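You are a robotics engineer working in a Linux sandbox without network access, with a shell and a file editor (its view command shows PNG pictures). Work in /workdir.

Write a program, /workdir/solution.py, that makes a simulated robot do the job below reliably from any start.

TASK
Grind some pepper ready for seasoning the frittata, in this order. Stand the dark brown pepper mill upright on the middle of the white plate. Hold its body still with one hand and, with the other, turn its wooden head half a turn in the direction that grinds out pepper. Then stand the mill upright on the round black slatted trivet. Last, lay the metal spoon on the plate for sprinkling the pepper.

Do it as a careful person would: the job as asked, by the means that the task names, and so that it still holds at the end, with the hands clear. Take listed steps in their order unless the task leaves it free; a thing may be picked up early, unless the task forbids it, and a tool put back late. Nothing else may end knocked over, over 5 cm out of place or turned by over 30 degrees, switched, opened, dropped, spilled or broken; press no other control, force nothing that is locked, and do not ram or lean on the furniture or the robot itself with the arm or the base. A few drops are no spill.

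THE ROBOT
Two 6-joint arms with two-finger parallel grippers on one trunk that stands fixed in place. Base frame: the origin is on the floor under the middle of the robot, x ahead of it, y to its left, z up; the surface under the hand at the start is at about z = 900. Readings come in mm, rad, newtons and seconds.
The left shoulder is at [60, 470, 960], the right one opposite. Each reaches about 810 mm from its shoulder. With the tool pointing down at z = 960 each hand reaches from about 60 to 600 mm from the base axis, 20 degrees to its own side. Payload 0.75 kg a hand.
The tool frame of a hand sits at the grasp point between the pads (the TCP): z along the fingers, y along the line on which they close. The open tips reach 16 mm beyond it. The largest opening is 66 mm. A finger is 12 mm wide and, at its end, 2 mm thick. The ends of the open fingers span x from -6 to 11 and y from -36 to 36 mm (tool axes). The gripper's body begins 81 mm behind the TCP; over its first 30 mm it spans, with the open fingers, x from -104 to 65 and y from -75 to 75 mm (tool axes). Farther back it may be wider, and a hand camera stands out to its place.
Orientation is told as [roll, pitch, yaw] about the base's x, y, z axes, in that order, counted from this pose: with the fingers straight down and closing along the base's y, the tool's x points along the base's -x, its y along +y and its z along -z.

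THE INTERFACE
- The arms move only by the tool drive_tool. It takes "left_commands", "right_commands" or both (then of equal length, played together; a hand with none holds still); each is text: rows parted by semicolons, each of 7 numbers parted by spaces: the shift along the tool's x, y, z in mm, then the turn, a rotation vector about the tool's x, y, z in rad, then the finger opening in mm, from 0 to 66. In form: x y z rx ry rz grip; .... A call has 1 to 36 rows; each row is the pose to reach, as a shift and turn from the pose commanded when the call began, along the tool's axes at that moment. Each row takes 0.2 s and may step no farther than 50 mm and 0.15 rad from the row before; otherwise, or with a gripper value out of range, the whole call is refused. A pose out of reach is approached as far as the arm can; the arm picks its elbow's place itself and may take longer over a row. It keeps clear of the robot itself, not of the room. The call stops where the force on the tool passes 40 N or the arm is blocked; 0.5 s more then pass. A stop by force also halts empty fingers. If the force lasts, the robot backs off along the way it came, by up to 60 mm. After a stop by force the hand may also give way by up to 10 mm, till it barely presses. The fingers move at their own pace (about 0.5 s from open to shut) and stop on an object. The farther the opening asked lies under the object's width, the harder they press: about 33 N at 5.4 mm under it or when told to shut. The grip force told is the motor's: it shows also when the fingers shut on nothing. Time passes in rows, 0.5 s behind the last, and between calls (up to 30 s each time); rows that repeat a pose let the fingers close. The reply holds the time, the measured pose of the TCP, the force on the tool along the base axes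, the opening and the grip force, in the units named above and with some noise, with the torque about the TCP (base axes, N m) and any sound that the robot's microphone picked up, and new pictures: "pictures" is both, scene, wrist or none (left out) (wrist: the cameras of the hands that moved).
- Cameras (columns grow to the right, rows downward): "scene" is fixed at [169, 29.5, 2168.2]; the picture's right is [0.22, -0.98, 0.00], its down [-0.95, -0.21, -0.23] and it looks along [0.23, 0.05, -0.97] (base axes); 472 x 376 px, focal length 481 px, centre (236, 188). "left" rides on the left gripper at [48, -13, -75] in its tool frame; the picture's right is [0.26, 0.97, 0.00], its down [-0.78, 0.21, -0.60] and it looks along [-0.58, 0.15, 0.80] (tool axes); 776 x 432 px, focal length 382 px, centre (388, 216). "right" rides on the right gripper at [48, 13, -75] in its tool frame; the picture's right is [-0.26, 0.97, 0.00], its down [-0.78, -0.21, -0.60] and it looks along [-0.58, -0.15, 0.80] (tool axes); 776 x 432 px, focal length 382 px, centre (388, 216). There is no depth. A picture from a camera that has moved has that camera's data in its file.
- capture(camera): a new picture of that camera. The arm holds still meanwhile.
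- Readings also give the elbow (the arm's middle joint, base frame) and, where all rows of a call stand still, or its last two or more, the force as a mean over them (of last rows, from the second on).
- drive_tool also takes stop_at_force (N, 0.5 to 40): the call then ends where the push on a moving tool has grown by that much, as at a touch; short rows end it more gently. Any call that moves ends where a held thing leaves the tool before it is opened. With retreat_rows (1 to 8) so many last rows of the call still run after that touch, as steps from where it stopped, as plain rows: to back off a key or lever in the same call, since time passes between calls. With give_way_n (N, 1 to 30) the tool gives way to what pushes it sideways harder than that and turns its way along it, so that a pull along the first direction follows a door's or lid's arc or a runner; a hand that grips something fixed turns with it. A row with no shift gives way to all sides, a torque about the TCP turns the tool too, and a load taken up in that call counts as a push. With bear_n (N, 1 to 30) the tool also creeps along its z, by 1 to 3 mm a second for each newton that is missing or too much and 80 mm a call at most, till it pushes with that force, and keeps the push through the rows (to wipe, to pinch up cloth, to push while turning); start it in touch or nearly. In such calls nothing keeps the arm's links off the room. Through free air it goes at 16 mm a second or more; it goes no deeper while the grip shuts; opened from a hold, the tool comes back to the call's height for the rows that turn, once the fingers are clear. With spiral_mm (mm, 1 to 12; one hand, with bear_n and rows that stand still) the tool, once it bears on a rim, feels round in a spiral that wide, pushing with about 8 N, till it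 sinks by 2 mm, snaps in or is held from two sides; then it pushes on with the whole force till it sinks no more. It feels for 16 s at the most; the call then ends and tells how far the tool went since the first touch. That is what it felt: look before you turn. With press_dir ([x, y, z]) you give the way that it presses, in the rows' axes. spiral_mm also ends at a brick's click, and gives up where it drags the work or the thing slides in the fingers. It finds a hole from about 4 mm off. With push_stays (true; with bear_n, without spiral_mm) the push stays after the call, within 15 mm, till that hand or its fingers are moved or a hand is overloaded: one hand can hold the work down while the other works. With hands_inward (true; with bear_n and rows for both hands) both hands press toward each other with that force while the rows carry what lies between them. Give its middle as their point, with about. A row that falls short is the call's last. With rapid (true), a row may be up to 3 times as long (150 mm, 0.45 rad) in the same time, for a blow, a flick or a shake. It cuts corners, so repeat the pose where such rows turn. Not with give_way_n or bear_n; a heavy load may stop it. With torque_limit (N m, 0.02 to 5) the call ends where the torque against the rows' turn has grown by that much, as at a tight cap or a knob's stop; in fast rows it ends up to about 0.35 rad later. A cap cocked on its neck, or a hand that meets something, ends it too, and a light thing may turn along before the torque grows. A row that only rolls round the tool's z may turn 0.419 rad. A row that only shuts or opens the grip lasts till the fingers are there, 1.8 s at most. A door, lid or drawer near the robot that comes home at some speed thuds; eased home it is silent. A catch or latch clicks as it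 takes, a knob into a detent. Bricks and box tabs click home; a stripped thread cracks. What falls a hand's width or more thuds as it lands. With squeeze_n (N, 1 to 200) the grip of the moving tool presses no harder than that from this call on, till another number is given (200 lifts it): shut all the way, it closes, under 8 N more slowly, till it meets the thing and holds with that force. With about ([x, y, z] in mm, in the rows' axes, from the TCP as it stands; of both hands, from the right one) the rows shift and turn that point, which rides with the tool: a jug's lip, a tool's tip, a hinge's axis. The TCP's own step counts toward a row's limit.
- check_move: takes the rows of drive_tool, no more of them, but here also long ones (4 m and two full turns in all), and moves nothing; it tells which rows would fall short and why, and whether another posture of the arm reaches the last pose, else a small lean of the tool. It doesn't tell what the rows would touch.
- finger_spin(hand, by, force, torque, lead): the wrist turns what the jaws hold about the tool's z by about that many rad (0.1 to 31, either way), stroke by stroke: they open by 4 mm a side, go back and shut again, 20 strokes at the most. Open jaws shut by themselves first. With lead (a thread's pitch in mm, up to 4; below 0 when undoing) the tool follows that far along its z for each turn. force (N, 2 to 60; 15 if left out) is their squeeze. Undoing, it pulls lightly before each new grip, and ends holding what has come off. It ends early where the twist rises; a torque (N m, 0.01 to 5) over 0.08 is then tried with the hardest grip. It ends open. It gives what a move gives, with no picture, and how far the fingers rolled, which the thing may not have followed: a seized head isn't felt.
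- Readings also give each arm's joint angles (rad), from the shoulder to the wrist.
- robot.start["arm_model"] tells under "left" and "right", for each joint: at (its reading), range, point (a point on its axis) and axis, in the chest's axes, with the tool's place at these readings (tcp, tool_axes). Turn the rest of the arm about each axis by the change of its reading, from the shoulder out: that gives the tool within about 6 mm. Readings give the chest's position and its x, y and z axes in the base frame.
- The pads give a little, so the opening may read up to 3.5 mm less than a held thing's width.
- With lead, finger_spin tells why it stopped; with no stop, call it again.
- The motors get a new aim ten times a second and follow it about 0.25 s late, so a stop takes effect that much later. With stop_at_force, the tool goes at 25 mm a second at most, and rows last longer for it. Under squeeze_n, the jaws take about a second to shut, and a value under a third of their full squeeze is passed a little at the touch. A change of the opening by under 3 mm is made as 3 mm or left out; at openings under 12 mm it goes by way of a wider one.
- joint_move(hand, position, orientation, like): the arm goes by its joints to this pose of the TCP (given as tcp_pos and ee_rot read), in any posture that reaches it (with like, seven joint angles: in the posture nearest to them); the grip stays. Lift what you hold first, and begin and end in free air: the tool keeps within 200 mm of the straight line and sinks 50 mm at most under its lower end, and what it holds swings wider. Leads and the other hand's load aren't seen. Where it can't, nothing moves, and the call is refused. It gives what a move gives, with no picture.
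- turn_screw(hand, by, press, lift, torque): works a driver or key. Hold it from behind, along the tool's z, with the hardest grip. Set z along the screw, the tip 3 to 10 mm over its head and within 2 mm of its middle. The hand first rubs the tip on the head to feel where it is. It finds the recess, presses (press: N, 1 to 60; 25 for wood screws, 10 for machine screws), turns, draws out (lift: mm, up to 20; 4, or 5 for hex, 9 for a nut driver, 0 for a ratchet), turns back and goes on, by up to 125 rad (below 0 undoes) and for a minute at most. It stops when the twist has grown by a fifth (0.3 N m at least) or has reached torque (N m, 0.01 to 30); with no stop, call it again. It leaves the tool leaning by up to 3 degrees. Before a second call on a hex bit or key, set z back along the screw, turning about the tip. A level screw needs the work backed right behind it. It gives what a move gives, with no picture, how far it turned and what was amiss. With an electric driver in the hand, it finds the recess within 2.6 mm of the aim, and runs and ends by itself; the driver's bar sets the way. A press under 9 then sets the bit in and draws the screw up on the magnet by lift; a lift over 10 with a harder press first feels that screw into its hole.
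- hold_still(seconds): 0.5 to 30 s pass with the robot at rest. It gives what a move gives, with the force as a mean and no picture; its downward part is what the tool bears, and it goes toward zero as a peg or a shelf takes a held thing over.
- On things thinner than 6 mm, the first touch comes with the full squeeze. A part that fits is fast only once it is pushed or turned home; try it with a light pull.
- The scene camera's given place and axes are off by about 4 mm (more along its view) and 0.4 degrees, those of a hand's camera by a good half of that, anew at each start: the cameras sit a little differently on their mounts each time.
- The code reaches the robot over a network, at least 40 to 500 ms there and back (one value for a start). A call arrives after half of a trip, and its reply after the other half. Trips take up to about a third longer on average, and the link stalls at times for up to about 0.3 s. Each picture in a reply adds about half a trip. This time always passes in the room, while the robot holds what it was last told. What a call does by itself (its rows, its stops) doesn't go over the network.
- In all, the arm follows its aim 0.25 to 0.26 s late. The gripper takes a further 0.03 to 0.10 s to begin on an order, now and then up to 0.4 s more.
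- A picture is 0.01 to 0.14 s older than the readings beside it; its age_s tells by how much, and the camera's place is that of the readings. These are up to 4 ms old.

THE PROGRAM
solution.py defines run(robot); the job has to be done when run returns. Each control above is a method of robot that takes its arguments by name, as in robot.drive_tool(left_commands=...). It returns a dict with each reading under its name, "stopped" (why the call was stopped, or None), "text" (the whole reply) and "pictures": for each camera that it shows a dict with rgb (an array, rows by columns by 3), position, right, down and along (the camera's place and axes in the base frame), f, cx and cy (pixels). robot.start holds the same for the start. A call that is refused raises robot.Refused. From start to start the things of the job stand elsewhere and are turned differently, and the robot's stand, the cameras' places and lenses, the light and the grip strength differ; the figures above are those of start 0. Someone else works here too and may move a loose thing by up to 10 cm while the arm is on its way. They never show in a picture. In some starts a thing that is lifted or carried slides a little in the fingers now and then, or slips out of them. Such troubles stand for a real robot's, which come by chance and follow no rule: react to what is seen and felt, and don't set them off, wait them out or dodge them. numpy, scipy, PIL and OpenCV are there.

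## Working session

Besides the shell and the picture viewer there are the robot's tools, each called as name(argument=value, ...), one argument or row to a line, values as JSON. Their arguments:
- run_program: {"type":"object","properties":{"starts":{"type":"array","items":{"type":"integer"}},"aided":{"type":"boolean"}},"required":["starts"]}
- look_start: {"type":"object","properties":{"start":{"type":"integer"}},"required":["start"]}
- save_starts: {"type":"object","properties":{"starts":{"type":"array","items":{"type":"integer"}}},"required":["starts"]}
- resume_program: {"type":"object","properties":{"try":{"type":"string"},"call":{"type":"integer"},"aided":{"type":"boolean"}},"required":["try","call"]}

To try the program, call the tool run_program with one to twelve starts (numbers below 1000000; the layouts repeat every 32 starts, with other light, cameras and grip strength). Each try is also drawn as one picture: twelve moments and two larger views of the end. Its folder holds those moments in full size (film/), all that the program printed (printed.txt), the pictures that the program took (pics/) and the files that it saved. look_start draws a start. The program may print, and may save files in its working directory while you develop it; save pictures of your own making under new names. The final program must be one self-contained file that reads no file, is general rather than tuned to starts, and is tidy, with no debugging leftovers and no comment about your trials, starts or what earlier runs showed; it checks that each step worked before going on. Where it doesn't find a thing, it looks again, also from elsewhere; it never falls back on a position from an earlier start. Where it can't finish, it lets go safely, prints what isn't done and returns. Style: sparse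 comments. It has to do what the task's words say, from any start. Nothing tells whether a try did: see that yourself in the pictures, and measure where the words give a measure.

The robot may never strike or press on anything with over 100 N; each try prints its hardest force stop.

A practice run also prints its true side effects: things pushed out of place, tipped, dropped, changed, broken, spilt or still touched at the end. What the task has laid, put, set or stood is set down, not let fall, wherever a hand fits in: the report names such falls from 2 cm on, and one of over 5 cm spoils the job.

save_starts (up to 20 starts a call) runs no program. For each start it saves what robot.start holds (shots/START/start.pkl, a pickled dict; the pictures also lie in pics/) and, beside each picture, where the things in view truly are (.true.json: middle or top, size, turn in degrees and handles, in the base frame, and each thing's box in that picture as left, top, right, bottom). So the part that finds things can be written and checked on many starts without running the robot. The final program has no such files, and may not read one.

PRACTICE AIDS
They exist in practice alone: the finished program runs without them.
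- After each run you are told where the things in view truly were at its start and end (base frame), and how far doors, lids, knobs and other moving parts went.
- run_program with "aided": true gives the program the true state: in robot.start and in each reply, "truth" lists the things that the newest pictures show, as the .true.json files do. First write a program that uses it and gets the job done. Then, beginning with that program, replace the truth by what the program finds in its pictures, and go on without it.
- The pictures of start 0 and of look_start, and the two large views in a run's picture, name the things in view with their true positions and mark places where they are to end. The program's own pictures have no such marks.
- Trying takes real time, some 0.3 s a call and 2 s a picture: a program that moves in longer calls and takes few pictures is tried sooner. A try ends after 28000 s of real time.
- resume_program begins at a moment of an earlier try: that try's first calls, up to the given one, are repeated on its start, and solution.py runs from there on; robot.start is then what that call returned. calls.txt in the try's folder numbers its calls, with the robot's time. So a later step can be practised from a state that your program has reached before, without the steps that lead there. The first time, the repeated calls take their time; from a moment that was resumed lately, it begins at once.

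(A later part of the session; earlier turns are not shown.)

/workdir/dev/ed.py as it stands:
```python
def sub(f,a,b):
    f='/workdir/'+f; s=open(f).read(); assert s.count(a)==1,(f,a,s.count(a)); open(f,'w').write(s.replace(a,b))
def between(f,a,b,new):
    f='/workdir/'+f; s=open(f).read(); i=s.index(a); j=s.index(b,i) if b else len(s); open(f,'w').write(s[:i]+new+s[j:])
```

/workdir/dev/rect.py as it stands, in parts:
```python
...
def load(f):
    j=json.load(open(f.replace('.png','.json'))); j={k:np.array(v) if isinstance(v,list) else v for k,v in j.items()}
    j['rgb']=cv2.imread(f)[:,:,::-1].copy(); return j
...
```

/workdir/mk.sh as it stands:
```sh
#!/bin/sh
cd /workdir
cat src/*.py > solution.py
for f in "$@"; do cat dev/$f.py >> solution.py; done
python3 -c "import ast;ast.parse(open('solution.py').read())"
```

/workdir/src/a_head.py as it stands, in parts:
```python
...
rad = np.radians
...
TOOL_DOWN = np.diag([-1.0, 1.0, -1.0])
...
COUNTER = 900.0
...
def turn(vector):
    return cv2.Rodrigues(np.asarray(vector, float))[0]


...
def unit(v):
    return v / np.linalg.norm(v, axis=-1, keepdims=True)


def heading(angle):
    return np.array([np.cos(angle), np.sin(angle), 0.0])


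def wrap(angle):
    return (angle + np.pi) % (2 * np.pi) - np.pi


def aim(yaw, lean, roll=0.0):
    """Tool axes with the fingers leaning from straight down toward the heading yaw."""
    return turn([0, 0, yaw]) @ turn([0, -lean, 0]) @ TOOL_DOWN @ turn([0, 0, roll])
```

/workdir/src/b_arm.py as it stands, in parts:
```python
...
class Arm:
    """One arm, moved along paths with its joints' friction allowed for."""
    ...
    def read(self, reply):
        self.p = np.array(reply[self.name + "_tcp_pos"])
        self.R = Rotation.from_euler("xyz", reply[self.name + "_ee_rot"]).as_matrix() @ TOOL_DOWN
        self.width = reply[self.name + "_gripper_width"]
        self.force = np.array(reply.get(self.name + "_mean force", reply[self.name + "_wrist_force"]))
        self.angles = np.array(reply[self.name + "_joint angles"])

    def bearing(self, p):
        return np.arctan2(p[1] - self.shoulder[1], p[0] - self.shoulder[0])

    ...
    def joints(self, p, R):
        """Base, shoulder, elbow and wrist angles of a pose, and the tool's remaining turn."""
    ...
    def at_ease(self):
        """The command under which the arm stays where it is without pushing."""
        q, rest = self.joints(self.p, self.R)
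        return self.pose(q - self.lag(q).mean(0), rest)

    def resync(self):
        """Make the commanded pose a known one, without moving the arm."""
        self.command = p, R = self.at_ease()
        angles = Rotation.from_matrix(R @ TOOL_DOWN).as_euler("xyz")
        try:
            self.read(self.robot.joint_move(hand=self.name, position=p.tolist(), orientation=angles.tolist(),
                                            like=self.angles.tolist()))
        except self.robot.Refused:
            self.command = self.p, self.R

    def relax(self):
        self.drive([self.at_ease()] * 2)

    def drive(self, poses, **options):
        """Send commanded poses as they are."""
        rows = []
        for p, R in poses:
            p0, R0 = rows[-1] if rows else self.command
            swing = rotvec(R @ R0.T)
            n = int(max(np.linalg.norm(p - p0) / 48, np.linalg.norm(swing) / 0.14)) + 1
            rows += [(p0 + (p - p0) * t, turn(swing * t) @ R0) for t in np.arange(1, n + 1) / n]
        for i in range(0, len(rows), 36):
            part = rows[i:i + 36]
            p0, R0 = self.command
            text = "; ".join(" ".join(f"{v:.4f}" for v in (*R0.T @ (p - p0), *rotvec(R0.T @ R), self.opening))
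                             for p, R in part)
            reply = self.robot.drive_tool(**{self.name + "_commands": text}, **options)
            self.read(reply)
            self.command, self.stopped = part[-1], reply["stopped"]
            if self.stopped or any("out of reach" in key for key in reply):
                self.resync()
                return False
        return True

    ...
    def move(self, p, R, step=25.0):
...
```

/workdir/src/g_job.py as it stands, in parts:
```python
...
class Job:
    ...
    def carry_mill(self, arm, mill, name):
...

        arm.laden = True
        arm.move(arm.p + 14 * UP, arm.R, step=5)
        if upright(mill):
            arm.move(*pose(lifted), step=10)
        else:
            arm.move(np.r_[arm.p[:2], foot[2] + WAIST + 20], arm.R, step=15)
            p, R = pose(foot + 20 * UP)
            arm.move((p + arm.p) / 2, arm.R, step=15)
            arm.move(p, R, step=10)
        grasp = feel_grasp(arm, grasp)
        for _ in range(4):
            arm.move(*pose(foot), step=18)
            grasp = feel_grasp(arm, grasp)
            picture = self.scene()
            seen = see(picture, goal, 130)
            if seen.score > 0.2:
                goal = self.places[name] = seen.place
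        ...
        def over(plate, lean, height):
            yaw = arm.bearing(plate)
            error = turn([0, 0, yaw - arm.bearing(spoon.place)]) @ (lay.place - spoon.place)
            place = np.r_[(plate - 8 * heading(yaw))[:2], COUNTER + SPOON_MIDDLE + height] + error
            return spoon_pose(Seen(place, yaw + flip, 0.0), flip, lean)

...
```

```bash
cd /workdir && python3 - <<'E'
import pickle,numpy as np,re,glob
for d in sorted(glob.glob('runs/01[567]_*')+glob.glob('runs/019*')):
    L=pickle.load(open(d+'/log.pkl','rb'))['log']; T=open(d+'/trace.txt').read()
    o=d[5:].ljust(12)
    for a in('left','right'):
        A=np.array([l['state'][a+'_joint angles'] for l in L])
        near=abs(A[:,5])<.15
        o+=f" {a[0]}: q5min {A[:,5].min():5.2f} near {near.sum():2d} q4near {abs(A[near,4]).max() if near.any() else 0:4.2f} q4 {abs(A[:,4]).max():4.2f}|"
    print(o,[ (int(i),s[:28],t) for i,s,t in re.findall(r'\[(\d+)\] NOTE.*?\(row \d+: (.*?); short by (\S+)',T)][:2])
E
```

```text
015_start0   l: q5min -0.29 near 19 q4near 0.14 q4 0.21| r: q5min -0.59 near  8 q4near 0.37 q4 0.37| [(76, "the arm can't take that pose", '5.0'), (78, "the arm can't take that pose", '8.0')]
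015_start14  l: q5min -0.44 near 18 q4near 0.07 q4 0.07| r: q5min -0.29 near 16 q4near 0.04 q4 0.12| []
015_start2   l: q5min -0.22 near 31 q4near 0.09 q4 0.09| r: q5min -0.39 near  4 q4near 1.06 q4 1.06| [(28, "the arm can't take that pose", '7.0')]
015_start5   l: q5min -0.20 near 29 q4near 0.08 q4 0.26| r: q5min -0.61 near  1 q4near 0.02 q4 0.33| []
016_start11  l: q5min -0.15 near 37 q4near 0.10 q4 0.24| r: q5min -0.59 near  1 q4near 0.02 q4 0.11| []
016_start12  l: q5min -0.16 near 35 q4near 0.10 q4 0.27| r: q5min -0.58 near  7 q4near 0.45 q4 0.47| [(83, "the arm can't take that pose", '6.0'), (85, "the arm can't take that pose", '4.0')]
016_start13  l: q5min -0.17 near 33 q4near 0.16 q4 0.23| r: q5min -0.60 near  1 q4near 0.15 q4 0.32| []
016_start15  l: q5min -0.12 near 36 q4near 0.13 q4 0.28| r: q5min -0.58 near  1 q4near 0.01 q4 0.28| []
016_start16  l: q5min -0.19 near 39 q4near 0.11 q4 0.11| r: q5min -0.38 near  1 q4near 0.06 q4 0.95| []
016_start17  l: q5min -0.30 near 27 q4near 0.12 q4 0.12| r: q5min -0.45 near 14 q4near 1.35 q4 1.35| []
016_start3   l: q5min -0.29 near 39 q4near 0.17 q4 0.17| r: q5min -0.31 near 21 q4near 0.17 q4 0.17| [(28, "the arm can't take that pose", '8.0')]
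016_start6   l: q5min -0.25 near 26 q4near 0.30 q4 0.30| r: q5min -0.44 near  5 q4near 0.62 q4 0.62| [(29, "the arm can't take that pose", '17.0')]
016_start7   l: q5min -0.17 near 29 q4near 0.34 q4 0.34| r: q5min -0.49 near  1 q4near 0.09 q4 0.65| [(108, "the arm can't take that pose", '4.0')]
016_start8   l: q5min -0.39 near  1 q4near 0.18 q4 0.18| r: q5min -0.24 near 19 q4near 0.28 q4 0.28| []
017_start0   l: q5min -0.21 near 41 q4near 0.09 q4 0.18| r: q5min -0.59 near  3 q4near 0.40 q4 0.40| [(100, "the arm can't take that pose", '24.0')]
017_start1   l: q5min  0.18 near  0 q4near 0.00 q4 0.03| r: q5min  1.90 near  0 q4near 0.00 q4 0.00| [(23, 'joint 5 at its end (1 is at ', '18.0'), (25, 'joint 5 at its end (1 is at ', '19.0')]
017_start3   l: q5min -0.33 near  1 q4near 0.01 q4 0.03| r: q5min -0.30 near 18 q4near 0.14 q4 0.14| []
017_start5   l: q5min -0.18 near 21 q4near 0.13 q4 0.24| r: q5min -0.58 near 11 q4near 0.22 q4 0.33| [(106, "the arm can't take that pose", '19.0')]
019_start1   l: q5min -1.83 near 24 q4near 2.19 q4 3.07| r: q5min -0.51 near  0 q4near 0.00 q4 0.02| [(44, "the arm can't take that pose", '3.0'), (46, "the arm can't take that pose", '7.0')]
019_start10  l: q5min -0.29 near 26 q4near 0.16 q4 0.44| r: q5min -0.58 near  3 q4near 0.19 q4 0.19| [(107, "the arm can't take that pose", '13.0')]
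019_start21  l: q5min -0.33 near 21 q4near 0.28 q4 0.40| r: q5min -0.59 near  1 q4near 0.07 q4 0.29| [(135, "the arm can't take that pose", '4.0')]
019_start4   l: q5min -0.41 near 26 q4near 0.13 q4 0.13| r: q5min -0.44 near  1 q4near 0.03 q4 1.34| []
```

```bash
cd /workdir && python3 - <<'E'
import pickle,numpy as np
exec(open('/workdir/src/a_head.py').read()); exec(open('/workdir/src/b_arm.py').read())
for run,a,rng in(('016_start17','right',None),('015_start2','right',range(22,36)),('015_start0','right',range(72,84))):
    D=pickle.load(open(f'runs/{run}/log.pkl','rb')); st=D['start']
    class R:
        start=st; Refused=Exception
        def joint_move(s,**k): return st
    arm=Arm(R(),a); L=D['log']
    A=np.array([l['state'][a+'_joint angles'] for l in L])
    if rng is None: i=abs(A[:,4]).argmax(); rng=range(i-6,i+5)
    print(run,arm.shoulder)
    for i in rng:
        arm.read(L[i]['state']); n=heading(arm.bearing(arm.p)+np.pi/2)
        print(i,L[i]['call'][:5],list(L[i]['k'])[0][:5],arm.angles[4:],'delta %.2f'%np.degrees(arm.R[:,2]@n),'planar %.3f'%arm.joints(arm.p,arm.R)[0][3],arm.p)
E
```

```text
016_start17 [  60.1 -470.   960.2]
128 drive right [-0.569  0.105  0.613] delta -2.13 planar 0.085 [ 336.  -159.   934.2]
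129 drive right [-0.648  0.099  0.693] delta -2.35 planar 0.078 [ 337.1 -159.1  930.3]
130 drive right [-0.717  0.089  0.763] delta -2.22 planar 0.063 [ 336.9 -159.2  926.5]
131 drive right [-0.841  0.073  0.885] delta -2.09 planar 0.047 [ 336.7 -159.2  922.4]
132 drive right [-0.974  0.066  1.018] delta -2.13 planar 0.035 [ 336.9 -159.1  921.5]
133 drive right [-1.068  0.061  1.11 ] delta -2.12 planar 0.029 [ 336.5 -159.1  921.2]
134 drive right [-1.349  0.058  1.395] delta -2.09 planar 0.010 [ 337.3 -158.5  920.1]
135 drive right [-1.225  0.056  1.255] delta -1.95 planar 0.016 [ 337.1 -158.5  920.4]
136 drive right [-1.168  0.059  1.206] delta -2.12 planar 0.022 [ 342.2 -164.1  921.1]
137 drive right [-0.307  0.202  0.344] delta -2.26 planar 0.192 [ 335.6 -162.2  961.5]
138 drive right [ 0.012  0.679 -0.017] delta 0.33 planar 0.677 [379.7 137.8 958.1]
015_start2 [  60.  -470.   960.1]
22 drive left_ [-0.002  1.902  0.003] delta -0.06 planar 1.900 [ 300.4 -469.8 1159.4]
23 drive left_ [-0.002  1.902  0.003] delta -0.06 planar 1.900 [ 300.4 -469.8 1159.4]
24 drive left_ [-0.002  1.902  0.003] delta -0.06 planar 1.900 [ 300.4 -469.8 1159.4]
25 drive left_ [-0.002  1.902  0.003] delta -0.06 planar 1.900 [ 300.4 -469.8 1159.4]
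26 drive left_ [-0.002  1.902  0.003] delta -0.06 planar 1.900 [ 300.4 -469.8 1159.4]
27 drive left_ [-0.002  1.902  0.003] delta -0.06 planar 1.900 [ 300.4 -469.8 1159.4]
28 joint hand [-0.002  1.902  0.003] delta -0.06 planar 1.900 [ 300.4 -469.8 1159.4]
29 drive left_ [-0.002  1.902  0.003] delta -0.06 planar 1.900 [ 300.4 -470.  1159.4]
30 drive left_ [-0.005  1.899  0.003] delta -0.29 planar 1.897 [ 300.9 -470.7 1159.4]
31 captu camer [-0.005  1.899  0.003] delta -0.29 planar 1.897 [ 300.9 -470.7 1159.4]
32 captu camer [-0.005  1.899  0.003] delta -0.29 planar 1.897 [ 300.9 -470.7 1159.4]
33 drive left_ [-0.005  1.899  0.003] delta -0.29 planar 1.897 [ 300.9 -470.7 1159.2]
34 captu camer [-0.005  1.899  0.003] delta -0.29 planar 1.897 [ 300.9 -470.7 1159.2]
35 drive right [ 0.016  0.232 -0.017] delta 0.07 planar 0.230 [ 277.2   35.4 1022.2]
015_start0 [  60.  -470.   960.1]
72 drive left_ [ 0.014 -0.536 -0.01 ] delta -0.27 planar -0.537 [348.   47.4 988.7]
73 drive right [ 0.01  -0.536 -0.005] delta -0.22 planar -0.537 [347.8  47.6 988.9]
74 drive right [ 0.03  -0.545 -0.021] delta -0.53 planar -0.546 [ 307.   -23.5 1023.6]
75 drive right [ 0.326 -0.019 -0.319] delta -0.16 planar -0.021 [ 304.4 -176.6 1157.7]
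76 joint hand [ 0.349 -0.026 -0.342] delta -0.29 planar -0.028 [ 304.8 -177.1 1159.9]
77 drive right [ 0.351 -0.017 -0.344] delta -0.17 planar -0.018 [ 303.9 -177.  1158.4]
78 joint hand [ 0.349 -0.023 -0.34 ] delta -0.23 planar -0.023 [ 304.2 -177.2 1159.3]
79 drive right [ 0.361 -0.017 -0.354] delta -0.19 planar -0.019 [ 303.7 -177.  1158.2]
80 joint hand [ 0.361 -0.024 -0.353] delta -0.29 planar -0.026 [ 304.3 -177.6 1160.4]
81 drive right [ 0.37  -0.016 -0.363] delta -0.19 planar -0.016 [ 303.3 -177.5 1159.1]
82 joint hand [ 0.37  -0.019 -0.361] delta -0.11 planar -0.021 [ 303.7 -177.8 1159.5]
83 drive right [ 0.000e+00  2.002e+00 -2.000e-03] delta -0.00 planar 2.000 [ 295.2 -470.8 1191.1]
```

```bash
cd /workdir && cat > /tmp/e2.py <<'E'
exec(open('/workdir/dev/ed.py').read())
between('src/b_arm.py','    def resync(self):','    def relax(self):','''    def in_plane(self, p, R):
        """Near a straight wrist, fingers a little off the arm's plane would roll the forearm over."""
        normal = heading(self.bearing(p) + np.pi / 2)
        off = np.arcsin(normal @ R[:, 2])
        if abs(off) < rad(3) and abs(self.joints(p, R)[0][3]) < rad(20):
            R = turn(off * unit(np.cross(normal, R[:, 2]))) @ R
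        return p, R

    def resync(self):
        """Make the commanded pose a known one, and unroll the forearm where the hand has room for it."""
        self.command = p, R = self.in_plane(*self.at_ease())
        like = self.angles.copy()
        if abs(like[5]) < 0.1 or p[2] > COUNTER + 220:
            like[4:] = 0.0, like[5] * np.cos(like[4]), wrap(like[6] + like[4])
        angles = Rotation.from_matrix(R @ TOOL_DOWN).as_euler("xyz")
        try:
            self.read(self.robot.joint_move(hand=self.name, position=p.tolist(), orientation=angles.tolist(),
                                            like=like.tolist()))
        except self.robot.Refused:
            self.command = self.p, self.R

''')
sub('src/b_arm.py','''        for p, R in poses:
            p0, R0 = rows[-1] if rows else self.command''','''        for p, R in (self.in_plane(*pose) for pose in poses):
            p0, R0 = rows[-1] if rows else self.command''')
sub('src/g_job.py','''            arm.move((p + arm.p) / 2, arm.R, step=15)
''','''            arm.move((p + arm.p) / 2, aim(arm.bearing((p + arm.p) / 2), rad(20)), step=15)
''')
E
python3 /tmp/e2.py && ./mk.sh hook; sed -n 108,114p runs/019_start1/calls.txt | cut -c1-150
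```

```text
108 165.9 s joint_move
109 167.4 s drive_tool
110 168.5 s joint_move
111 168.9 s capture
112 171.6 s drive_tool
113 172.7 s joint_move
114 174.1 s drive_tool
```

resume_program(
  try="019_start1",
  call=110,
  aided=true,
)

```text
start 1: the program ran to its end; ended at 406 s after 117 calls; force stops 0; side effects: none; picture: runs/020_start1/film.png
truly, at the start (base frame, mm): pepper mill middle [592.0, 68.0, 1001.0], turned -90.0 degrees; dinner plate middle [357.0, 102.0, 912.0], turned 2.0 degrees; pepper mill head middle [592.0, 68.0, 1090.0], turned to 0.0 degrees (shut 0.0, open 360.0); trivet top [365.0, 407.0, 918.0], turned 40.0 degrees; spoon middle [418.0, -222.0, 909.0], turned -92.0 degrees; trivet middle [365.0, 407.0, 909.0], turned 40.0 degrees; salt mill head middle [630.0, -510.0, 1052.0], turned to 0.0 degrees (shut 0.0, open 360.0); oven temperature dial middle [219.0, 530.0, 796.0], turned to 0.0 degrees (shut 0.0, open 260.0); salt mill middle [630.0, -510.0, 963.0], turned -90.0 degrees; back left burner knob middle [598.0, 308.0, 917.0], turned to 0.0 degrees (shut 0.0, open 180.0)
truly, at the end (base frame, mm): pepper mill middle [368.0, 410.0, 981.0], turned -5.0 degrees; dinner plate middle [358.0, 104.0, 912.0], turned 1.0 degrees; pepper mill head middle [368.0, 410.0, 1070.0], turned to 183.4 degrees (shut 0.0, open 360.0); trivet top [365.0, 407.0, 918.0], turned 40.0 degrees; spoon middle [345.0, 103.0, 923.0], turned -115.0 degrees; pepper mill nut middle [368.0, 410.0, 1102.0], turned to 0.0 degrees (shut 0.0, open 180.0); trivet middle [365.0, 407.0, 909.0], turned 40.0 degrees; salt mill nut middle [630.0, -510.0, 1084.0], turned to 0.0 degrees (shut 0.0, open 180.0); salt mill head middle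 [630.0, -510.0, 1052.0], turned to 0.0 degrees (shut 0.0, open 360.0); oven temperature dial middle [219.0, 530.0, 796.0], turned to 0.0 degrees (shut 0.0, open 260.0); salt mill middle [630.0, -510.0, 963.0], turned -90.0 degrees; back left burner knob middle [598.0, 308.0, 917.0], turned to 0.0 degrees (shut 0.0, open 180.0)
truly, parts that move: pepper mill head turns from 0 (shut) to 360 (open) degrees: 0 at the start, -0.1 to 183.4 on the way, 183.4 at the end; salt mill head turns from 0 (shut) to 360 (open) degrees: 0 at the start, 0 to 0 on the way, 0 at the end; oven temperature dial turns from 0 (shut) to 260 (open) degrees: 0 at the start, 0 to 0 on the way, 0 at the end; back left burner knob turns from 0 (shut) to 180 (open) degrees: 0 at the start, 0 to 0 on the way, 0 at the end; pepper mill nut turns from 0 (shut) to 180 (open) degrees: 0 at the start, 0 to 0 on the way, 0 at the end; front left burner knob turns from 0 (shut) to 180 (open) degrees: 0 at the start, 0 to 0 on the way, 0 at the end; top drawer unit drawer slides from 0 (shut) to 475 (open) mm: 0 at the start, 0 to 0 on the way, 0 at the end; back middle burner knob turns from 0 (shut) to 180 (open) degrees: 0 at the start, 0 to 0 on the way, 0 at the end
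Setback: the spoon is not where it was.
Done.
```

run_program(
  starts=[22,23,24,25,26,27,28,29,30,31],
  aided=true,
)

```text
start 22: the program ran to its end; ended at 235 s after 164 calls; force stops 0; side effects: none; picture: runs/021_start22/film.png
truly, at the start (base frame, mm): pepper mill middle [592.0, 68.0, 1001.0], turned -90.0 degrees; dinner plate middle [385.0, 50.0, 912.0], turned -90.0 degrees; pepper mill head middle [592.0, 68.0, 1090.0], turned to 0.0 degrees (shut 0.0, open 360.0); trivet top [315.0, 338.0, 918.0], turned 101.0 degrees; spoon middle [411.0, -210.0, 909.0], turned -137.0 degrees; trivet middle [315.0, 338.0, 909.0], turned 101.0 degrees; salt mill head middle [630.0, -510.0, 1052.0], turned to 0.0 degrees (shut 0.0, open 360.0); oven temperature dial middle [219.0, 530.0, 796.0], turned to 0.0 degrees (shut 0.0, open 260.0); salt mill middle [630.0, -510.0, 963.0], turned -90.0 degrees; back left burner knob middle [598.0, 308.0, 917.0], turned to 0.0 degrees (shut 0.0, open 180.0)
truly, at the end (base frame, mm): pepper mill middle [306.0, 343.0, 981.0], turned -78.0 degrees; dinner plate middle [386.0, 50.0, 912.0], turned -90.0 degrees; pepper mill head middle [306.0, 343.0, 1070.0], turned to 185.8 degrees (shut 0.0, open 360.0); spoon middle [382.0, 44.0, 921.0], turned -128.0 degrees; pepper mill nut middle [306.0, 343.0, 1102.0], turned to 0.0 degrees (shut 0.0, open 180.0); trivet middle [315.0, 338.0, 909.0], turned 101.0 degrees; salt mill nut middle [630.0, -510.0, 1084.0], turned to 0.0 degrees (shut 0.0, open 180.0); salt mill head middle [630.0, -510.0, 1052.0], turned to 0.0 degrees (shut 0.0, open 360.0); oven temperature dial middle [219.0, 530.0, 796.0], turned to 0.0 degrees (shut 0.0, open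 260.0); salt mill middle [630.0, -510.0, 963.0], turned -90.0 degrees; back left burner knob middle [598.0, 308.0, 917.0], turned to 0.0 degrees (shut 0.0, open 180.0)
truly, parts that move: pepper mill head turns from 0 (shut) to 360 (open) degrees: 0 at the start, -0.1 to 185.8 on the way, 185.8 at the end; salt mill head turns from 0 (shut) to 360 (open) degrees: 0 at the start, 0 to 0 on the way, 0 at the end; oven temperature dial turns from 0 (shut) to 260 (open) degrees: 0 at the start, 0 to 0 on the way, 0 at the end; back left burner knob turns from 0 (shut) to 180 (open) degrees: 0 at the start, 0 to 0 on the way, 0 at the end; pepper mill nut turns from 0 (shut) to 180 (open) degrees: 0 at the start, 0 to 0 on the way, 0 at the end; front left burner knob turns from 0 (shut) to 180 (open) degrees: 0 at the start, 0 to 0 on the way, 0 at the end; top drawer unit drawer slides from 0 (shut) to 475 (open) mm: 0 at the start, 0 to 0 on the way, 0 at the end; back middle burner knob turns from 0 (shut) to 180 (open) degrees: 0 at the start, 0 to 0 on the way, 0 at the end
Setback: the spoon is not where it was.
Done.

start 23: the program ran to its end; ended at 228 s after 151 calls; force stops 0; side effects: none; picture: runs/021_start23/film.png
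truly, at the start (base frame, mm): pepper mill middle [592.0, 68.0, 1001.0], turned -90.0 degrees; dinner plate middle [385.0, 50.0, 912.0], turned -90.0 degrees; pepper mill head middle [592.0, 68.0, 1090.0], turned to 0.0 degrees (shut 0.0, open 360.0); trivet top [323.0, 330.0, 918.0], turned -2.0 degrees; spoon middle [451.0, -272.0, 909.0], turned -107.0 degrees; trivet middle [323.0, 330.0, 909.0], turned -2.0 degrees; salt mill nut middle [630.0, -510.0, 1084.0], turned to 0.0 degrees (shut 0.0, open 180.0); salt mill head middle [630.0, -510.0, 1052.0], turned to 0.0 degrees (shut 0.0, open 360.0); salt mill middle [630.0, -510.0, 963.0], turned -90.0 degrees; back left burner knob middle [598.0, 308.0, 917.0], turned to 0.0 degrees (shut 0.0, open 180.0)
truly, at the end (base frame, mm): pepper mill middle [325.0, 328.0, 981.0], turned -82.0 degrees; dinner plate middle [386.0, 49.0, 912.0], turned -90.0 degrees; pepper mill head middle [325.0, 328.0, 1070.0], turned to 185.4 degrees (shut 0.0, open 360.0); trivet top [323.0, 330.0, 918.0], turned -2.0 degrees; spoon middle [369.0, 49.0, 921.0], turned -136.0 degrees; pepper mill nut middle [325.0, 328.0, 1102.0], turned to 0.0 degrees (shut 0.0, open 180.0); trivet middle [323.0, 330.0, 909.0], turned -2.0 degrees; salt mill nut middle [630.0, -510.0, 1084.0], turned to 0.0 degrees (shut 0.0, open 180.0); salt mill head middle [630.0, -510.0, 1052.0], turned to 0.0 degrees (shut 0.0, open 360.0); salt mill middle [630.0, -510.0, 963.0], turned -90.0 degrees; back left burner knob middle [598.0, 308.0, 917.0], turned to 0.0 degrees (shut 0.0, open 180.0)
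truly, parts that move: pepper mill head turns from 0 (shut) to 360 (open) degrees: 0 at the start, 0 to 185.4 on the way, 185.4 at the end; salt mill nut turns from 0 (shut) to 180 (open) degrees: 0 at the start, 0 to 0 on the way, 0 at the end; salt mill head turns from 0 (shut) to 360 (open) degrees: 0 at the start, 0 to 0 on the way, 0 at the end; back left burner knob turns from 0 (shut) to 180 (open) degrees: 0 at the start, 0 to 0 on the way, 0 at the end; front left burner knob turns from 0 (shut) to 180 (open) degrees: 0 at the start, 0 to 0 on the way, 0 at the end; back middle burner knob turns from 0 (shut) to 180 (open) degrees: 0 at the start, 0 to 0 on the way, 0 at the end; pepper mill nut turns from 0 (shut) to 180 (open) degrees: 0 at the start, 0 to 0 on the way, 0 at the end; top drawer unit drawer slides from 0 (shut) to 475 (open) mm: 0 at the start, 0 to 0 on the way, 0 at the end
Done.

start 24: the program ran to its end; ended at 231 s after 153 calls; force stops 0; side effects: none; picture: runs/021_start24/film.png
truly, at the start (base frame, mm): pepper mill middle [592.0, 68.0, 1001.0], turned -90.0 degrees; dinner plate middle [385.0, 50.0, 912.0], turned -90.0 degrees; pepper mill head middle [592.0, 68.0, 1090.0], turned to 0.0 degrees (shut 0.0, open 360.0); trivet top [417.0, 355.0, 918.0], turned -62.0 degrees; spoon middle [405.0, -295.0, 909.0], turned -103.0 degrees; trivet middle [417.0, 355.0, 909.0], turned -62.0 degrees; salt mill head middle [630.0, -510.0, 1052.0], turned to 0.0 degrees (shut 0.0, open 360.0); oven temperature dial middle [219.0, 530.0, 796.0], turned to 0.0 degrees (shut 0.0, open 260.0); salt mill middle [630.0, -510.0, 963.0], turned -90.0 degrees; back left burner knob middle [598.0, 308.0, 917.0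], turned to 0.0 degrees (shut 0.0, open 180.0)
truly, at the end (base frame, mm): pepper mill middle [417.0, 355.0, 981.0], turned -70.0 degrees; dinner plate middle [385.0, 50.0, 912.0], turned -90.0 degrees; pepper mill head middle [417.0, 355.0, 1070.0], turned to 184.9 degrees (shut 0.0, open 360.0); trivet top [417.0, 355.0, 918.0], turned -62.0 degrees; spoon middle [381.0, 39.0, 921.0], turned -131.0 degrees; pepper mill nut middle [417.0, 355.0, 1102.0], turned to 0.0 degrees (shut 0.0, open 180.0); trivet middle [417.0, 355.0, 909.0], turned -62.0 degrees; salt mill nut middle [630.0, -510.0, 1084.0], turned to 0.0 degrees (shut 0.0, open 180.0); salt mill head middle [630.0, -510.0, 1052.0], turned to 0.0 degrees (shut 0.0, open 360.0); oven temperature dial middle [219.0, 530.0, 796.0], turned to 0.0 degrees (shut 0.0, open 260.0); salt mill middle [630.0, -510.0, 963.0], turned -90.0 degrees; back left burner knob middle [598.0, 308.0, 917.0], turned to 0.0 degrees (shut 0.0, open 180.0)
truly, parts that move: pepper mill head turns from 0 (shut) to 360 (open) degrees: 0 at the start, -0.3 to 184.9 on the way, 184.9 at the end; salt mill head turns from 0 (shut) to 360 (open) degrees: 0 at the start, 0 to 0 on the way, 0 at the end; oven temperature dial turns from 0 (shut) to 260 (open) degrees: 0 at the start, 0 to 0 on the way, 0 at the end; back left burner knob turns from 0 (shut) to 180 (open) degrees: 0 at the start, 0 to 0 on the way, 0 at the end; pepper mill nut turns from 0 (shut) to 180 (open) degrees: 0 at the start, 0 to 0 on the way, 0 at the end; front left burner knob turns from 0 (shut) to 180 (open) degrees: 0 at the start, 0 to 0 on the way, 0 at the end; top drawer unit drawer slides from 0 (shut) to 475 (open) mm: 0 at the start, 0 to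 0 on the way, 0 at the end; back middle burner knob turns from 0 (shut) to 180 (open) degrees: 0 at the start, 0 to 0 on the way, 0 at the end
Done.

start 25: the program ran to its end; ended at 262 s after 161 calls; force stops 0; side effects: none; picture: runs/021_start25/film.png
truly, at the start (base frame, mm): pepper mill middle [592.0, 118.0, 1001.0], turned -90.0 degrees; dinner plate middle [370.0, 85.0, 912.0], turned 94.0 degrees; pepper mill head middle [592.0, 118.0, 1090.0], turned to 0.0 degrees (shut 0.0, open 360.0); trivet top [424.0, 429.0, 918.0], turned -96.0 degrees; spoon middle [418.0, -220.0, 909.0], turned 68.0 degrees; trivet middle [424.0, 429.0, 909.0], turned -96.0 degrees; salt mill nut middle [630.0, -460.0, 1084.0], turned to 0.0 degrees (shut 0.0, open 180.0); salt mill head middle [630.0, -460.0, 1052.0], turned to 0.0 degrees (shut 0.0, open 360.0); salt mill middle [630.0, -460.0, 963.0], turned -90.0 degrees; back left burner knob middle [598.0, 358.0, 917.0], turned to 0.0 degrees (shut 0.0, open 180.0); front left burner knob middle [658.0, 358.0, 917.0], turned to 0.0 degrees (shut 0.0, open 180.0)
truly, at the end (base frame, mm): pepper mill middle [426.0, 440.0, 981.0], turned -60.0 degrees; dinner plate middle [370.0, 85.0, 912.0], turned 94.0 degrees; pepper mill head middle [426.0, 440.0, 1070.0], turned to 182.6 degrees (shut 0.0, open 360.0); trivet top [424.0, 429.0, 918.0], turned -96.0 degrees; spoon middle [362.0, 91.0, 923.0], turned 61.0 degrees; pepper mill nut middle [426.0, 440.0, 1102.0], turned to 0.0 degrees (shut 0.0, open 180.0); trivet middle [424.0, 429.0, 909.0], turned -96.0 degrees; salt mill nut middle [630.0, -460.0, 1084.0], turned to 0.0 degrees (shut 0.0, open 180.0); salt mill head middle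 [630.0, -460.0, 1052.0], turned to 0.0 degrees (shut 0.0, open 360.0); salt mill middle [630.0, -460.0, 963.0], turned -90.0 degrees; back left burner knob middle [598.0, 358.0, 917.0], turned to 0.0 degrees (shut 0.0, open 180.0)
truly, parts that move: pepper mill head turns from 0 (shut) to 360 (open) degrees: 0 at the start, -0.1 to 182.6 on the way, 182.6 at the end; salt mill nut turns from 0 (shut) to 180 (open) degrees: 0 at the start, 0 to 0 on the way, 0 at the end; salt mill head turns from 0 (shut) to 360 (open) degrees: 0 at the start, 0 to 0 on the way, 0 at the end; back left burner knob turns from 0 (shut) to 180 (open) degrees: 0 at the start, 0 to 0 on the way, 0 at the end; front left burner knob turns from 0 (shut) to 180 (open) degrees: 0 at the start, 0 to 0 on the way, 0 at the end; pepper mill nut turns from 0 (shut) to 180 (open) degrees: 0 at the start, 0 to 0 on the way, 0 at the end; top drawer unit drawer slides from 0 (shut) to 475 (open) mm: 0 at the start, 0 to 0 on the way, 0 at the end; back middle burner knob turns from 0 (shut) to 180 (open) degrees: 0 at the start, 0 to 0 on the way, 0 at the end
Done.

start 26: the program ran to its end; ended at 222 s after 152 calls; force stops 0; side effects: none; picture: runs/021_start26/film.png
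truly, at the start (base frame, mm): pepper mill middle [592.0, 68.0, 1001.0], turned -90.0 degrees; dinner plate middle [385.0, 50.0, 912.0], turned -90.0 degrees; pepper mill head middle [592.0, 68.0, 1090.0], turned to 0.0 degrees (shut 0.0, open 360.0); trivet top [459.0, 362.0, 918.0], turned -87.0 degrees; spoon middle [371.0, -248.0, 909.0], turned -160.0 degrees; trivet middle [459.0, 362.0, 909.0], turned -87.0 degrees; salt mill nut middle [630.0, -510.0, 1084.0], turned to 0.0 degrees (shut 0.0, open 180.0); salt mill head middle [630.0, -510.0, 1052.0], turned to 0.0 degrees (shut 0.0, open 360.0); salt mill middle [630.0, -510.0, 963.0], turned -90.0 degrees; back left burner knob middle [598.0, 308.0, 917.0], turned to 0.0 degrees (shut 0.0, open 180.0)
truly, at the end (base frame, mm): pepper mill middle [461.0, 366.0, 981.0], turned -68.0 degrees; dinner plate middle [384.0, 50.0, 912.0], turned -90.0 degrees; pepper mill head middle [461.0, 366.0, 1070.0], turned to 186.3 degrees (shut 0.0, open 360.0); trivet top [459.0, 362.0, 918.0], turned -87.0 degrees; spoon middle [378.0, 45.0, 921.0], turned -131.0 degrees; pepper mill nut middle [461.0, 366.0, 1102.0], turned to 0.0 degrees (shut 0.0, open 180.0); trivet middle [459.0, 362.0, 909.0], turned -87.0 degrees; salt mill nut middle [630.0, -510.0, 1084.0], turned to 0.0 degrees (shut 0.0, open 180.0); salt mill head middle [630.0, -510.0, 1052.0], turned to 0.0 degrees (shut 0.0, open 360.0); salt mill middle [630.0, -510.0, 963.0], turned -90.0 degrees; back left burner knob middle [598.0, 308.0, 917.0], turned to 0.0 degrees (shut 0.0, open 180.0)
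truly, parts that move: pepper mill head turns from 0 (shut) to 360 (open) degrees: 0 at the start, 0 to 186.3 on the way, 186.3 at the end; salt mill nut turns from 0 (shut) to 180 (open) degrees: 0 at the start, 0 to 0 on the way, 0 at the end; salt mill head turns from 0 (shut) to 360 (open) degrees: 0 at the start, 0 to 0 on the way, 0 at the end; back left burner knob turns from 0 (shut) to 180 (open) degrees: 0 at the start, 0 to 0 on the way, 0 at the end; pepper mill nut turns from 0 (shut) to 180 (open) degrees: 0 at the start, 0 to 0 on the way, 0 at the end; front left burner knob turns from 0 (shut) to 180 (open) degrees: 0 at the start, 0 to 0 on the way, 0 at the end; back middle burner knob turns from 0 (shut) to 180 (open) degrees: 0 at the start, 0 to 0 on the way, 0 at the end; front middle burner knob turns from 0 (shut) to 180 (open) degrees: 0 at the start, 0 to 0 on the way, 0 at the end
Done.

start 27: the program ran to its end; ended at 234 s after 155 calls; force stops 0; side effects: none; picture: runs/021_start27/film.png
truly, at the start (base frame, mm): pepper mill middle [592.0, 68.0, 1001.0], turned -90.0 degrees; dinner plate middle [363.0, 39.0, 912.0], turned -5.0 degrees; pepper mill head middle [592.0, 68.0, 1090.0], turned to 0.0 degrees (shut 0.0, open 360.0); trivet top [348.0, 391.0, 918.0], turned 51.0 degrees; spoon middle [388.0, -230.0, 909.0], turned -73.0 degrees; trivet middle [348.0, 391.0, 909.0], turned 51.0 degrees; salt mill head middle [630.0, -510.0, 1052.0], turned to 0.0 degrees (shut 0.0, open 360.0); oven temperature dial middle [219.0, 530.0, 796.0], turned to 0.0 degrees (shut 0.0, open 260.0); salt mill middle [630.0, -510.0, 963.0], turned -90.0 degrees; back left burner knob middle [598.0, 308.0, 917.0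], turned to 0.0 degrees (shut 0.0, open 180.0)
truly, at the end (base frame, mm): pepper mill middle [351.0, 391.0, 981.0], turned -67.0 degrees; dinner plate middle [364.0, 39.0, 912.0], turned -5.0 degrees; pepper mill head middle [351.0, 391.0, 1070.0], turned to 185.0 degrees (shut 0.0, open 360.0); trivet top [348.0, 391.0, 918.0], turned 51.0 degrees; spoon middle [360.0, 28.0, 921.0], turned -123.0 degrees; pepper mill nut middle [351.0, 391.0, 1102.0], turned to 0.0 degrees (shut 0.0, open 180.0); trivet middle [348.0, 391.0, 909.0], turned 51.0 degrees; salt mill nut middle [630.0, -510.0, 1084.0], turned to 0.0 degrees (shut 0.0, open 180.0); salt mill head middle [630.0, -510.0, 1052.0], turned to 0.0 degrees (shut 0.0, open 360.0); oven temperature dial middle [219.0, 530.0, 796.0], turned to 0.0 degrees (shut 0.0, open 260.0); salt mill middle [630.0, -510.0, 963.0], turned -90.0 degrees; back left burner knob middle [598.0, 308.0, 917.0], turned to 0.0 degrees (shut 0.0, open 180.0)
truly, parts that move: pepper mill head turns from 0 (shut) to 360 (open) degrees: 0 at the start, 0 to 185 on the way, 185 at the end; salt mill head turns from 0 (shut) to 360 (open) degrees: 0 at the start, 0 to 0 on the way, 0 at the end; oven temperature dial turns from 0 (shut) to 260 (open) degrees: 0 at the start, 0 to 0 on the way, 0 at the end; back left burner knob turns from 0 (shut) to 180 (open) degrees: 0 at the start, 0 to 0 on the way, 0 at the end; pepper mill nut turns from 0 (shut) to 180 (open) degrees: 0 at the start, 0 to 0 on the way, 0 at the end; front left burner knob turns from 0 (shut) to 180 (open) degrees: 0 at the start, 0 to 0 on the way, 0 at the end; top drawer unit drawer slides from 0 (shut) to 475 (open) mm: 0 at the start, 0 to 0 on the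 way, 0 at the end; salt mill nut turns from 0 (shut) to 180 (open) degrees: 0 at the start, 0 to 0 on the way, 0 at the end
Done.

start 28: the program ran to its end; ended at 290 s after 156 calls; force stops 0; side effects: none; picture: runs/021_start28/film.png
truly, at the start (base frame, mm): pepper mill middle [592.0, 68.0, 1001.0], turned -90.0 degrees; dinner plate middle [385.0, 50.0, 912.0], turned -90.0 degrees; pepper mill head middle [592.0, 68.0, 1090.0], turned to 0.0 degrees (shut 0.0, open 360.0); trivet top [365.0, 342.0, 918.0], turned 96.0 degrees; spoon middle [305.0, -239.0, 909.0], turned -145.0 degrees; trivet middle [365.0, 342.0, 909.0], turned 96.0 degrees; salt mill head middle [630.0, -510.0, 1052.0], turned to 0.0 degrees (shut 0.0, open 360.0); oven temperature dial middle [219.0, 530.0, 796.0], turned to 0.0 degrees (shut 0.0, open 260.0); salt mill middle [630.0, -510.0, 963.0], turned -90.0 degrees; back left burner knob middle [598.0, 308.0, 917.0], turned to 0.0 degrees (shut 0.0, open 180.0)
truly, at the end (base frame, mm): pepper mill middle [365.0, 342.0, 981.0], turned -78.0 degrees; dinner plate middle [386.0, 51.0, 912.0], turned -90.0 degrees; pepper mill head middle [365.0, 342.0, 1070.0], turned to 184.9 degrees (shut 0.0, open 360.0); trivet top [365.0, 342.0, 918.0], turned 96.0 degrees; spoon middle [388.0, 57.0, 920.0], turned -132.0 degrees; pepper mill nut middle [365.0, 342.0, 1102.0], turned to 0.0 degrees (shut 0.0, open 180.0); trivet middle [365.0, 342.0, 909.0], turned 96.0 degrees; salt mill nut middle [630.0, -510.0, 1084.0], turned to 0.0 degrees (shut 0.0, open 180.0); salt mill head middle [630.0, -510.0, 1052.0], turned to 0.0 degrees (shut 0.0, open 360.0); oven temperature dial middle [219.0,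 530.0, 796.0], turned to 0.0 degrees (shut 0.0, open 260.0); salt mill middle [630.0, -510.0, 963.0], turned -90.0 degrees; back left burner knob middle [598.0, 308.0, 917.0], turned to 0.0 degrees (shut 0.0, open 180.0)
truly, parts that move: pepper mill head turns from 0 (shut) to 360 (open) degrees: 0 at the start, -0.2 to 184.9 on the way, 184.9 at the end; salt mill head turns from 0 (shut) to 360 (open) degrees: 0 at the start, 0 to 0 on the way, 0 at the end; oven temperature dial turns from 0 (shut) to 260 (open) degrees: 0 at the start, 0 to 0 on the way, 0 at the end; back left burner knob turns from 0 (shut) to 180 (open) degrees: 0 at the start, 0 to 0 on the way, 0 at the end; pepper mill nut turns from 0 (shut) to 180 (open) degrees: 0 at the start, 0 to 0 on the way, 0 at the end; front left burner knob turns from 0 (shut) to 180 (open) degrees: 0 at the start, 0 to 0 on the way, 0 at the end; top drawer unit drawer slides from 0 (shut) to 475 (open) mm: 0 at the start, 0 to 0 on the way, 0 at the end; back middle burner knob turns from 0 (shut) to 180 (open) degrees: 0 at the start, 0 to 0 on the way, 0 at the end
Done.

start 29: the program ran to its end; ended at 236 s after 160 calls; force stops 0; side effects: none; picture: runs/021_start29/film.png
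truly, at the start (base frame, mm): pepper mill middle [592.0, 68.0, 1001.0], turned -90.0 degrees; dinner plate middle [385.0, 50.0, 912.0], turned -90.0 degrees; pepper mill head middle [592.0, 68.0, 1090.0], turned to 0.0 degrees (shut 0.0, open 360.0); trivet top [333.0, 311.0, 918.0], turned 5.0 degrees; spoon middle [361.0, -241.0, 909.0], turned -115.0 degrees; trivet middle [333.0, 311.0, 909.0], turned 5.0 degrees; salt mill nut middle [630.0, -510.0, 1084.0], turned to 0.0 degrees (shut 0.0, open 180.0); salt mill head middle [630.0, -510.0, 1052.0], turned to 0.0 degrees (shut 0.0, open 360.0); oven temperature dial middle [219.0, 530.0, 796.0], turned to 0.0 degrees (shut 0.0, open 260.0); salt mill middle [630.0, -510.0, 963.0], turned -90.0 degrees; back left burner knob middle [598.0, 308.0, 917.0], turned to 0.0 degrees (shut 0.0, open 180.0)
truly, at the end (base frame, mm): pepper mill middle [336.0, 311.0, 981.0], turned -82.0 degrees; dinner plate middle [384.0, 50.0, 912.0], turned -90.0 degrees; pepper mill head middle [336.0, 311.0, 1070.0], turned to 186.8 degrees (shut 0.0, open 360.0); trivet top [333.0, 311.0, 918.0], turned 5.0 degrees; spoon middle [389.0, 55.0, 921.0], turned -110.0 degrees; pepper mill nut middle [336.0, 311.0, 1102.0], turned to 0.0 degrees (shut 0.0, open 180.0); trivet middle [333.0, 311.0, 909.0], turned 5.0 degrees; salt mill nut middle [630.0, -510.0, 1084.0], turned to 0.0 degrees (shut 0.0, open 180.0); salt mill head middle [630.0, -510.0, 1052.0], turned to 0.0 degrees (shut 0.0, open 360.0); oven temperature dial middle [219.0, 530.0, 796.0], turned to 0.0 degrees (shut 0.0, open 260.0); salt mill middle [630.0, -510.0, 963.0], turned -90.0 degrees; back left burner knob middle [598.0, 308.0, 917.0], turned to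 0.0 degrees (shut 0.0, open 180.0)
truly, parts that move: pepper mill head turns from 0 (shut) to 360 (open) degrees: 0 at the start, 0 to 186.8 on the way, 186.8 at the end; salt mill nut turns from 0 (shut) to 180 (open) degrees: 0 at the start, 0 to 0 on the way, 0 at the end; salt mill head turns from 0 (shut) to 360 (open) degrees: 0 at the start, 0 to 0 on the way, 0 at the end; oven temperature dial turns from 0 (shut) to 260 (open) degrees: 0 at the start, 0 to 0 on the way, 0 at the end; back left burner knob turns from 0 (shut) to 180 (open) degrees: 0 at the start, 0 to 0 on the way, 0 at the end; pepper mill nut turns from 0 (shut) to 180 (open) degrees: 0 at the start, 0 to 0 on the way, 0 at the end; front left burner knob turns from 0 (shut) to 180 (open) degrees: 0 at the start, 0 to 0 on the way, 0 at the end; top drawer unit drawer slides from 0 (shut) to 475 (open) mm: 0 at the start, 0 to 0 on the way, 0 at the end
Done.

start 30: the program ran to its end; ended at 244 s after 158 calls; force stops 0; side effects: none; picture: runs/021_start30/film.png
truly, at the start (base frame, mm): pepper mill middle [592.0, 68.0, 1001.0], turned -90.0 degrees; dinner plate middle [356.0, 40.0, 912.0], turned -178.0 degrees; pepper mill head middle [592.0, 68.0, 1090.0], turned to 0.0 degrees (shut 0.0, open 360.0); trivet top [395.0, 358.0, 918.0], turned 78.0 degrees; spoon middle [297.0, -220.0, 909.0], turned -145.0 degrees; trivet middle [395.0, 358.0, 909.0], turned 78.0 degrees; salt mill head middle [630.0, -510.0, 1052.0], turned to 0.0 degrees (shut 0.0, open 360.0); oven temperature dial middle [219.0, 530.0, 796.0], turned to 0.0 degrees (shut 0.0, open 260.0); salt mill middle [630.0, -510.0, 963.0], turned -90.0 degrees; back left burner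 knob middle [598.0, 308.0, 917.0], turned to 0.0 degrees (shut 0.0, open 180.0)
truly, at the end (base frame, mm): pepper mill middle [399.0, 362.0, 981.0], turned -72.0 degrees; dinner plate middle [352.0, 42.0, 912.0], turned -179.0 degrees; pepper mill head middle [399.0, 362.0, 1070.0], turned to 181.8 degrees (shut 0.0, open 360.0); trivet top [395.0, 358.0, 918.0], turned 78.0 degrees; spoon middle [343.0, 33.0, 920.0], turned -117.0 degrees; pepper mill nut middle [399.0, 362.0, 1102.0], turned to 0.0 degrees (shut 0.0, open 180.0); trivet middle [395.0, 358.0, 909.0], turned 78.0 degrees; salt mill nut middle [630.0, -510.0, 1084.0], turned to 0.0 degrees (shut 0.0, open 180.0); salt mill head middle [630.0, -510.0, 1052.0], turned to 0.0 degrees (shut 0.0, open 360.0); salt mill middle [630.0, -510.0, 963.0], turned -90.0 degrees; oven temperature dial middle [219.0, 530.0, 796.0], turned to 0.0 degrees (shut 0.0, open 260.0); back left burner knob middle [598.0, 308.0, 917.0], turned to 0.0 degrees (shut 0.0, open 180.0)
truly, parts that move: pepper mill head turns from 0 (shut) to 360 (open) degrees: 0 at the start, 0 to 181.8 on the way, 181.8 at the end; salt mill head turns from 0 (shut) to 360 (open) degrees: 0 at the start, 0 to 0 on the way, 0 at the end; oven temperature dial turns from 0 (shut) to 260 (open) degrees: 0 at the start, 0 to 0 on the way, 0 at the end; back left burner knob turns from 0 (shut) to 180 (open) degrees: 0 at the start, 0 to 0 on the way, 0 at the end; pepper mill nut turns from 0 (shut) to 180 (open) degrees: 0 at the start, 0 to 0 on the way, 0 at the end; front left burner knob turns from 0 (shut) to 180 (open) degrees: 0 at the start, 0 to 0 on the way, 0 at the end; top drawer unit drawer slides from 0 (shut) to 475 (open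) mm: 0 at the start, 0 to 0 on the way, 0 at the end; salt mill nut turns from 0 (shut) to 180 (open) degrees: 0 at the start, 0 to 0 on the way, 0 at the end
Done.

start 31: the program ran to its end; ended at 236 s after 153 calls; force stops 0; side effects: none; picture: runs/021_start31/film.png
truly, at the start (base frame, mm): pepper mill middle [592.0, 168.0, 1001.0], turned -90.0 degrees; dinner plate middle [385.0, 150.0, 912.0], turned -90.0 degrees; pepper mill head middle [592.0, 168.0, 1090.0], turned to 0.0 degrees (shut 0.0, open 360.0); trivet top [345.0, 413.0, 918.0], turned 165.0 degrees; spoon middle [439.0, -106.0, 909.0], turned -80.0 degrees; trivet middle [345.0, 413.0, 909.0], turned 165.0 degrees; salt mill nut middle [630.0, -410.0, 1084.0], turned to 0.0 degrees (shut 0.0, open 180.0); salt mill head middle [630.0, -410.0, 1052.0], turned to 0.0 degrees (shut 0.0, open 360.0); back left burner knob middle [598.0, 408.0, 917.0], turned to 0.0 degrees (shut 0.0, open 180.0); salt mill middle [630.0, -410.0, 963.0], turned -90.0 degrees; pepper mill nut middle [592.0, 168.0, 1122.0], turned to 0.0 degrees (shut 0.0, open 180.0); front left burner knob middle [658.0, 408.0, 917.0], turned to 0.0 degrees (shut 0.0, open 180.0)
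truly, at the end (base frame, mm): pepper mill middle [347.0, 412.0, 981.0], turned -72.0 degrees; dinner plate middle [385.0, 150.0, 912.0], turned -90.0 degrees; pepper mill head middle [347.0, 412.0, 1070.0], turned to 184.6 degrees (shut 0.0, open 360.0); trivet top [345.0, 413.0, 918.0], turned 164.0 degrees; spoon middle [369.0, 149.0, 922.0], turned -120.0 degrees; pepper mill nut middle [347.0, 412.0, 1102.0], turned to 0.0 degrees (shut 0.0, open 180.0); trivet middle [345.0, 413.0, 909.0], turned 164.0 degrees; salt mill nut middle [630.0, -410.0, 1084.0], turned to 0.0 degrees (shut 0.0, open 180.0); salt mill head middle [630.0, -410.0, 1052.0], turned to 0.0 degrees (shut 0.0, open 360.0); back left burner knob middle [598.0, 408.0, 917.0], turned to 0.0 degrees (shut 0.0, open 180.0); salt mill middle [630.0, -410.0, 963.0], turned -90.0 degrees
truly, parts that move: pepper mill head turns from 0 (shut) to 360 (open) degrees: 0 at the start, -0.1 to 184.6 on the way, 184.6 at the end; salt mill nut turns from 0 (shut) to 180 (open) degrees: 0 at the start, 0 to 0 on the way, 0 at the end; salt mill head turns from 0 (shut) to 360 (open) degrees: 0 at the start, 0 to 0 on the way, 0 at the end; back left burner knob turns from 0 (shut) to 180 (open) degrees: 0 at the start, 0 to 0 on the way, 0 at the end; pepper mill nut turns from 0 (shut) to 180 (open) degrees: 0 at the start, 0 to 0 on the way, 0 at the end; front left burner knob turns from 0 (shut) to 180 (open) degrees: 0 at the start, 0 to 0 on the way, 0 at the end; back middle burner knob turns from 0 (shut) to 180 (open) degrees: 0 at the start, 0 to 0 on the way, 0 at the end; front middle burner knob turns from 0 (shut) to 180 (open) degrees: 0 at the start, 0 to 0 on the way, 0 at the end
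Done.
```

```bash
cd /workdir && cat > dev/wrist.py <<'E'
import pickle,numpy as np,re,glob,sys
for d in sorted(glob.glob(f'/workdir/runs/{sys.argv[1]}_*')):
    L=pickle.load(open(d+'/log.pkl','rb'))['log']; T=open(d+'/trace.txt').read()
    o=d.split('start')[1].ljust(5)
    for a in('left','right'):
        A=np.array([l['state'][a+'_joint angles'] for l in L]); near=abs(A[:,5])<.15
        o+=f" q4near {abs(A[near,4]).max() if near.any() else 0:4.2f} q4 {abs(A[:,4]).max():4.2f}|"
    print(o,[ (int(i),s[:14],t) for i,s,t in re.findall(r'\[(\d+)\] NOTE.*?\(row \d+: (.*?); short by (\S+)',T)][:3])
E
python3 dev/summ.py 021 | cut -c1-220; python3 dev/wrist.py 021
```

```text
  22 off  5.. 7 yaw  0 tilt 2/9 F 26@158 tw 61/61/62 mill 0.53 spoon 0.12 err 9@40 w 5.9 stilt 14 notes 0 | 121:the spoon is not where it was
  23 off  9.. 9 yaw  0 tilt 0/1 F 30@134 tw 62/61/62 mill 0.47 spoon 0.75 err 9@13 w 6.0 stilt 16 notes 0 | 
  24 off  4.. 6 yaw  1 tilt 1/1 F 34@138 tw 61/61/62 mill 0.45 spoon 0.73 err 9@93 w 5.1 stilt 10 notes 0 | 
  25 off  3.. 4 yaw  0 tilt 1/1 F 28@143 tw 61/61/62 mill 0.55 spoon 0.69 err 10@19 w 6.2 stilt 4 notes 0 | 
  26 off  8.. 8 yaw  0 tilt 0/1 F 30@131 tw 61/61/62 mill 0.48 spoon 0.77 err 9@13 w 6.2 stilt 12 notes 0 | 
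  27 off  5.. 6 yaw  0 tilt 0/1 F 29@49 tw 61/62/62 mill 0.52 spoon 0.50 err 8@95 w 4.5 stilt 15 notes 0 | 
  28 off 11..12 yaw  1 tilt 1/1 F 36@134 tw 61/62/62 mill 0.52 spoon 0.77 err 10@15 w 6.6 stilt 20 notes 0 | 
  29 off  9..14 yaw  1 tilt 3/3 F 28@143 tw 61/62/62 mill 0.45 spoon 0.80 err 9@101 w 5.7 stilt 28 notes 0 | 
  30 off 12..13 yaw  0 tilt 1/2 F 28@141 tw 61/61/62 mill 0.51 spoon 0.80 err 10@15 w 5.1 stilt 17 notes 0 | 
  31 off  6.. 7 yaw  1 tilt 0/1 F 33@135 tw 61/62/62 mill 0.55 spoon 0.67 err 10@91 w 5.8 stilt 16 notes 0 | 
22    q4near 0.05 q4 0.23| q4near 0.08 q4 0.13| []
23    q4near 0.08 q4 0.24| q4near 0.02 q4 0.30| []
24    q4near 0.10 q4 0.21| q4near 0.02 q4 0.33| []
25    q4near 0.13 q4 0.18| q4near 0.07 q4 0.43| []
26    q4near 0.08 q4 0.29| q4near 0.03 q4 0.14| []
27    q4near 0.13 q4 0.24| q4near 0.06 q4 0.25| []
28    q4near 0.11 q4 0.24| q4near 0.03 q4 0.09| []
29    q4near 0.08 q4 0.31| q4near 0.01 q4 0.28| []
30    q4near 0.09 q4 0.26| q4near 0.08 q4 0.11| []
31    q4near 0.06 q4 0.07| q4near 0.03 q4 0.79| []
```

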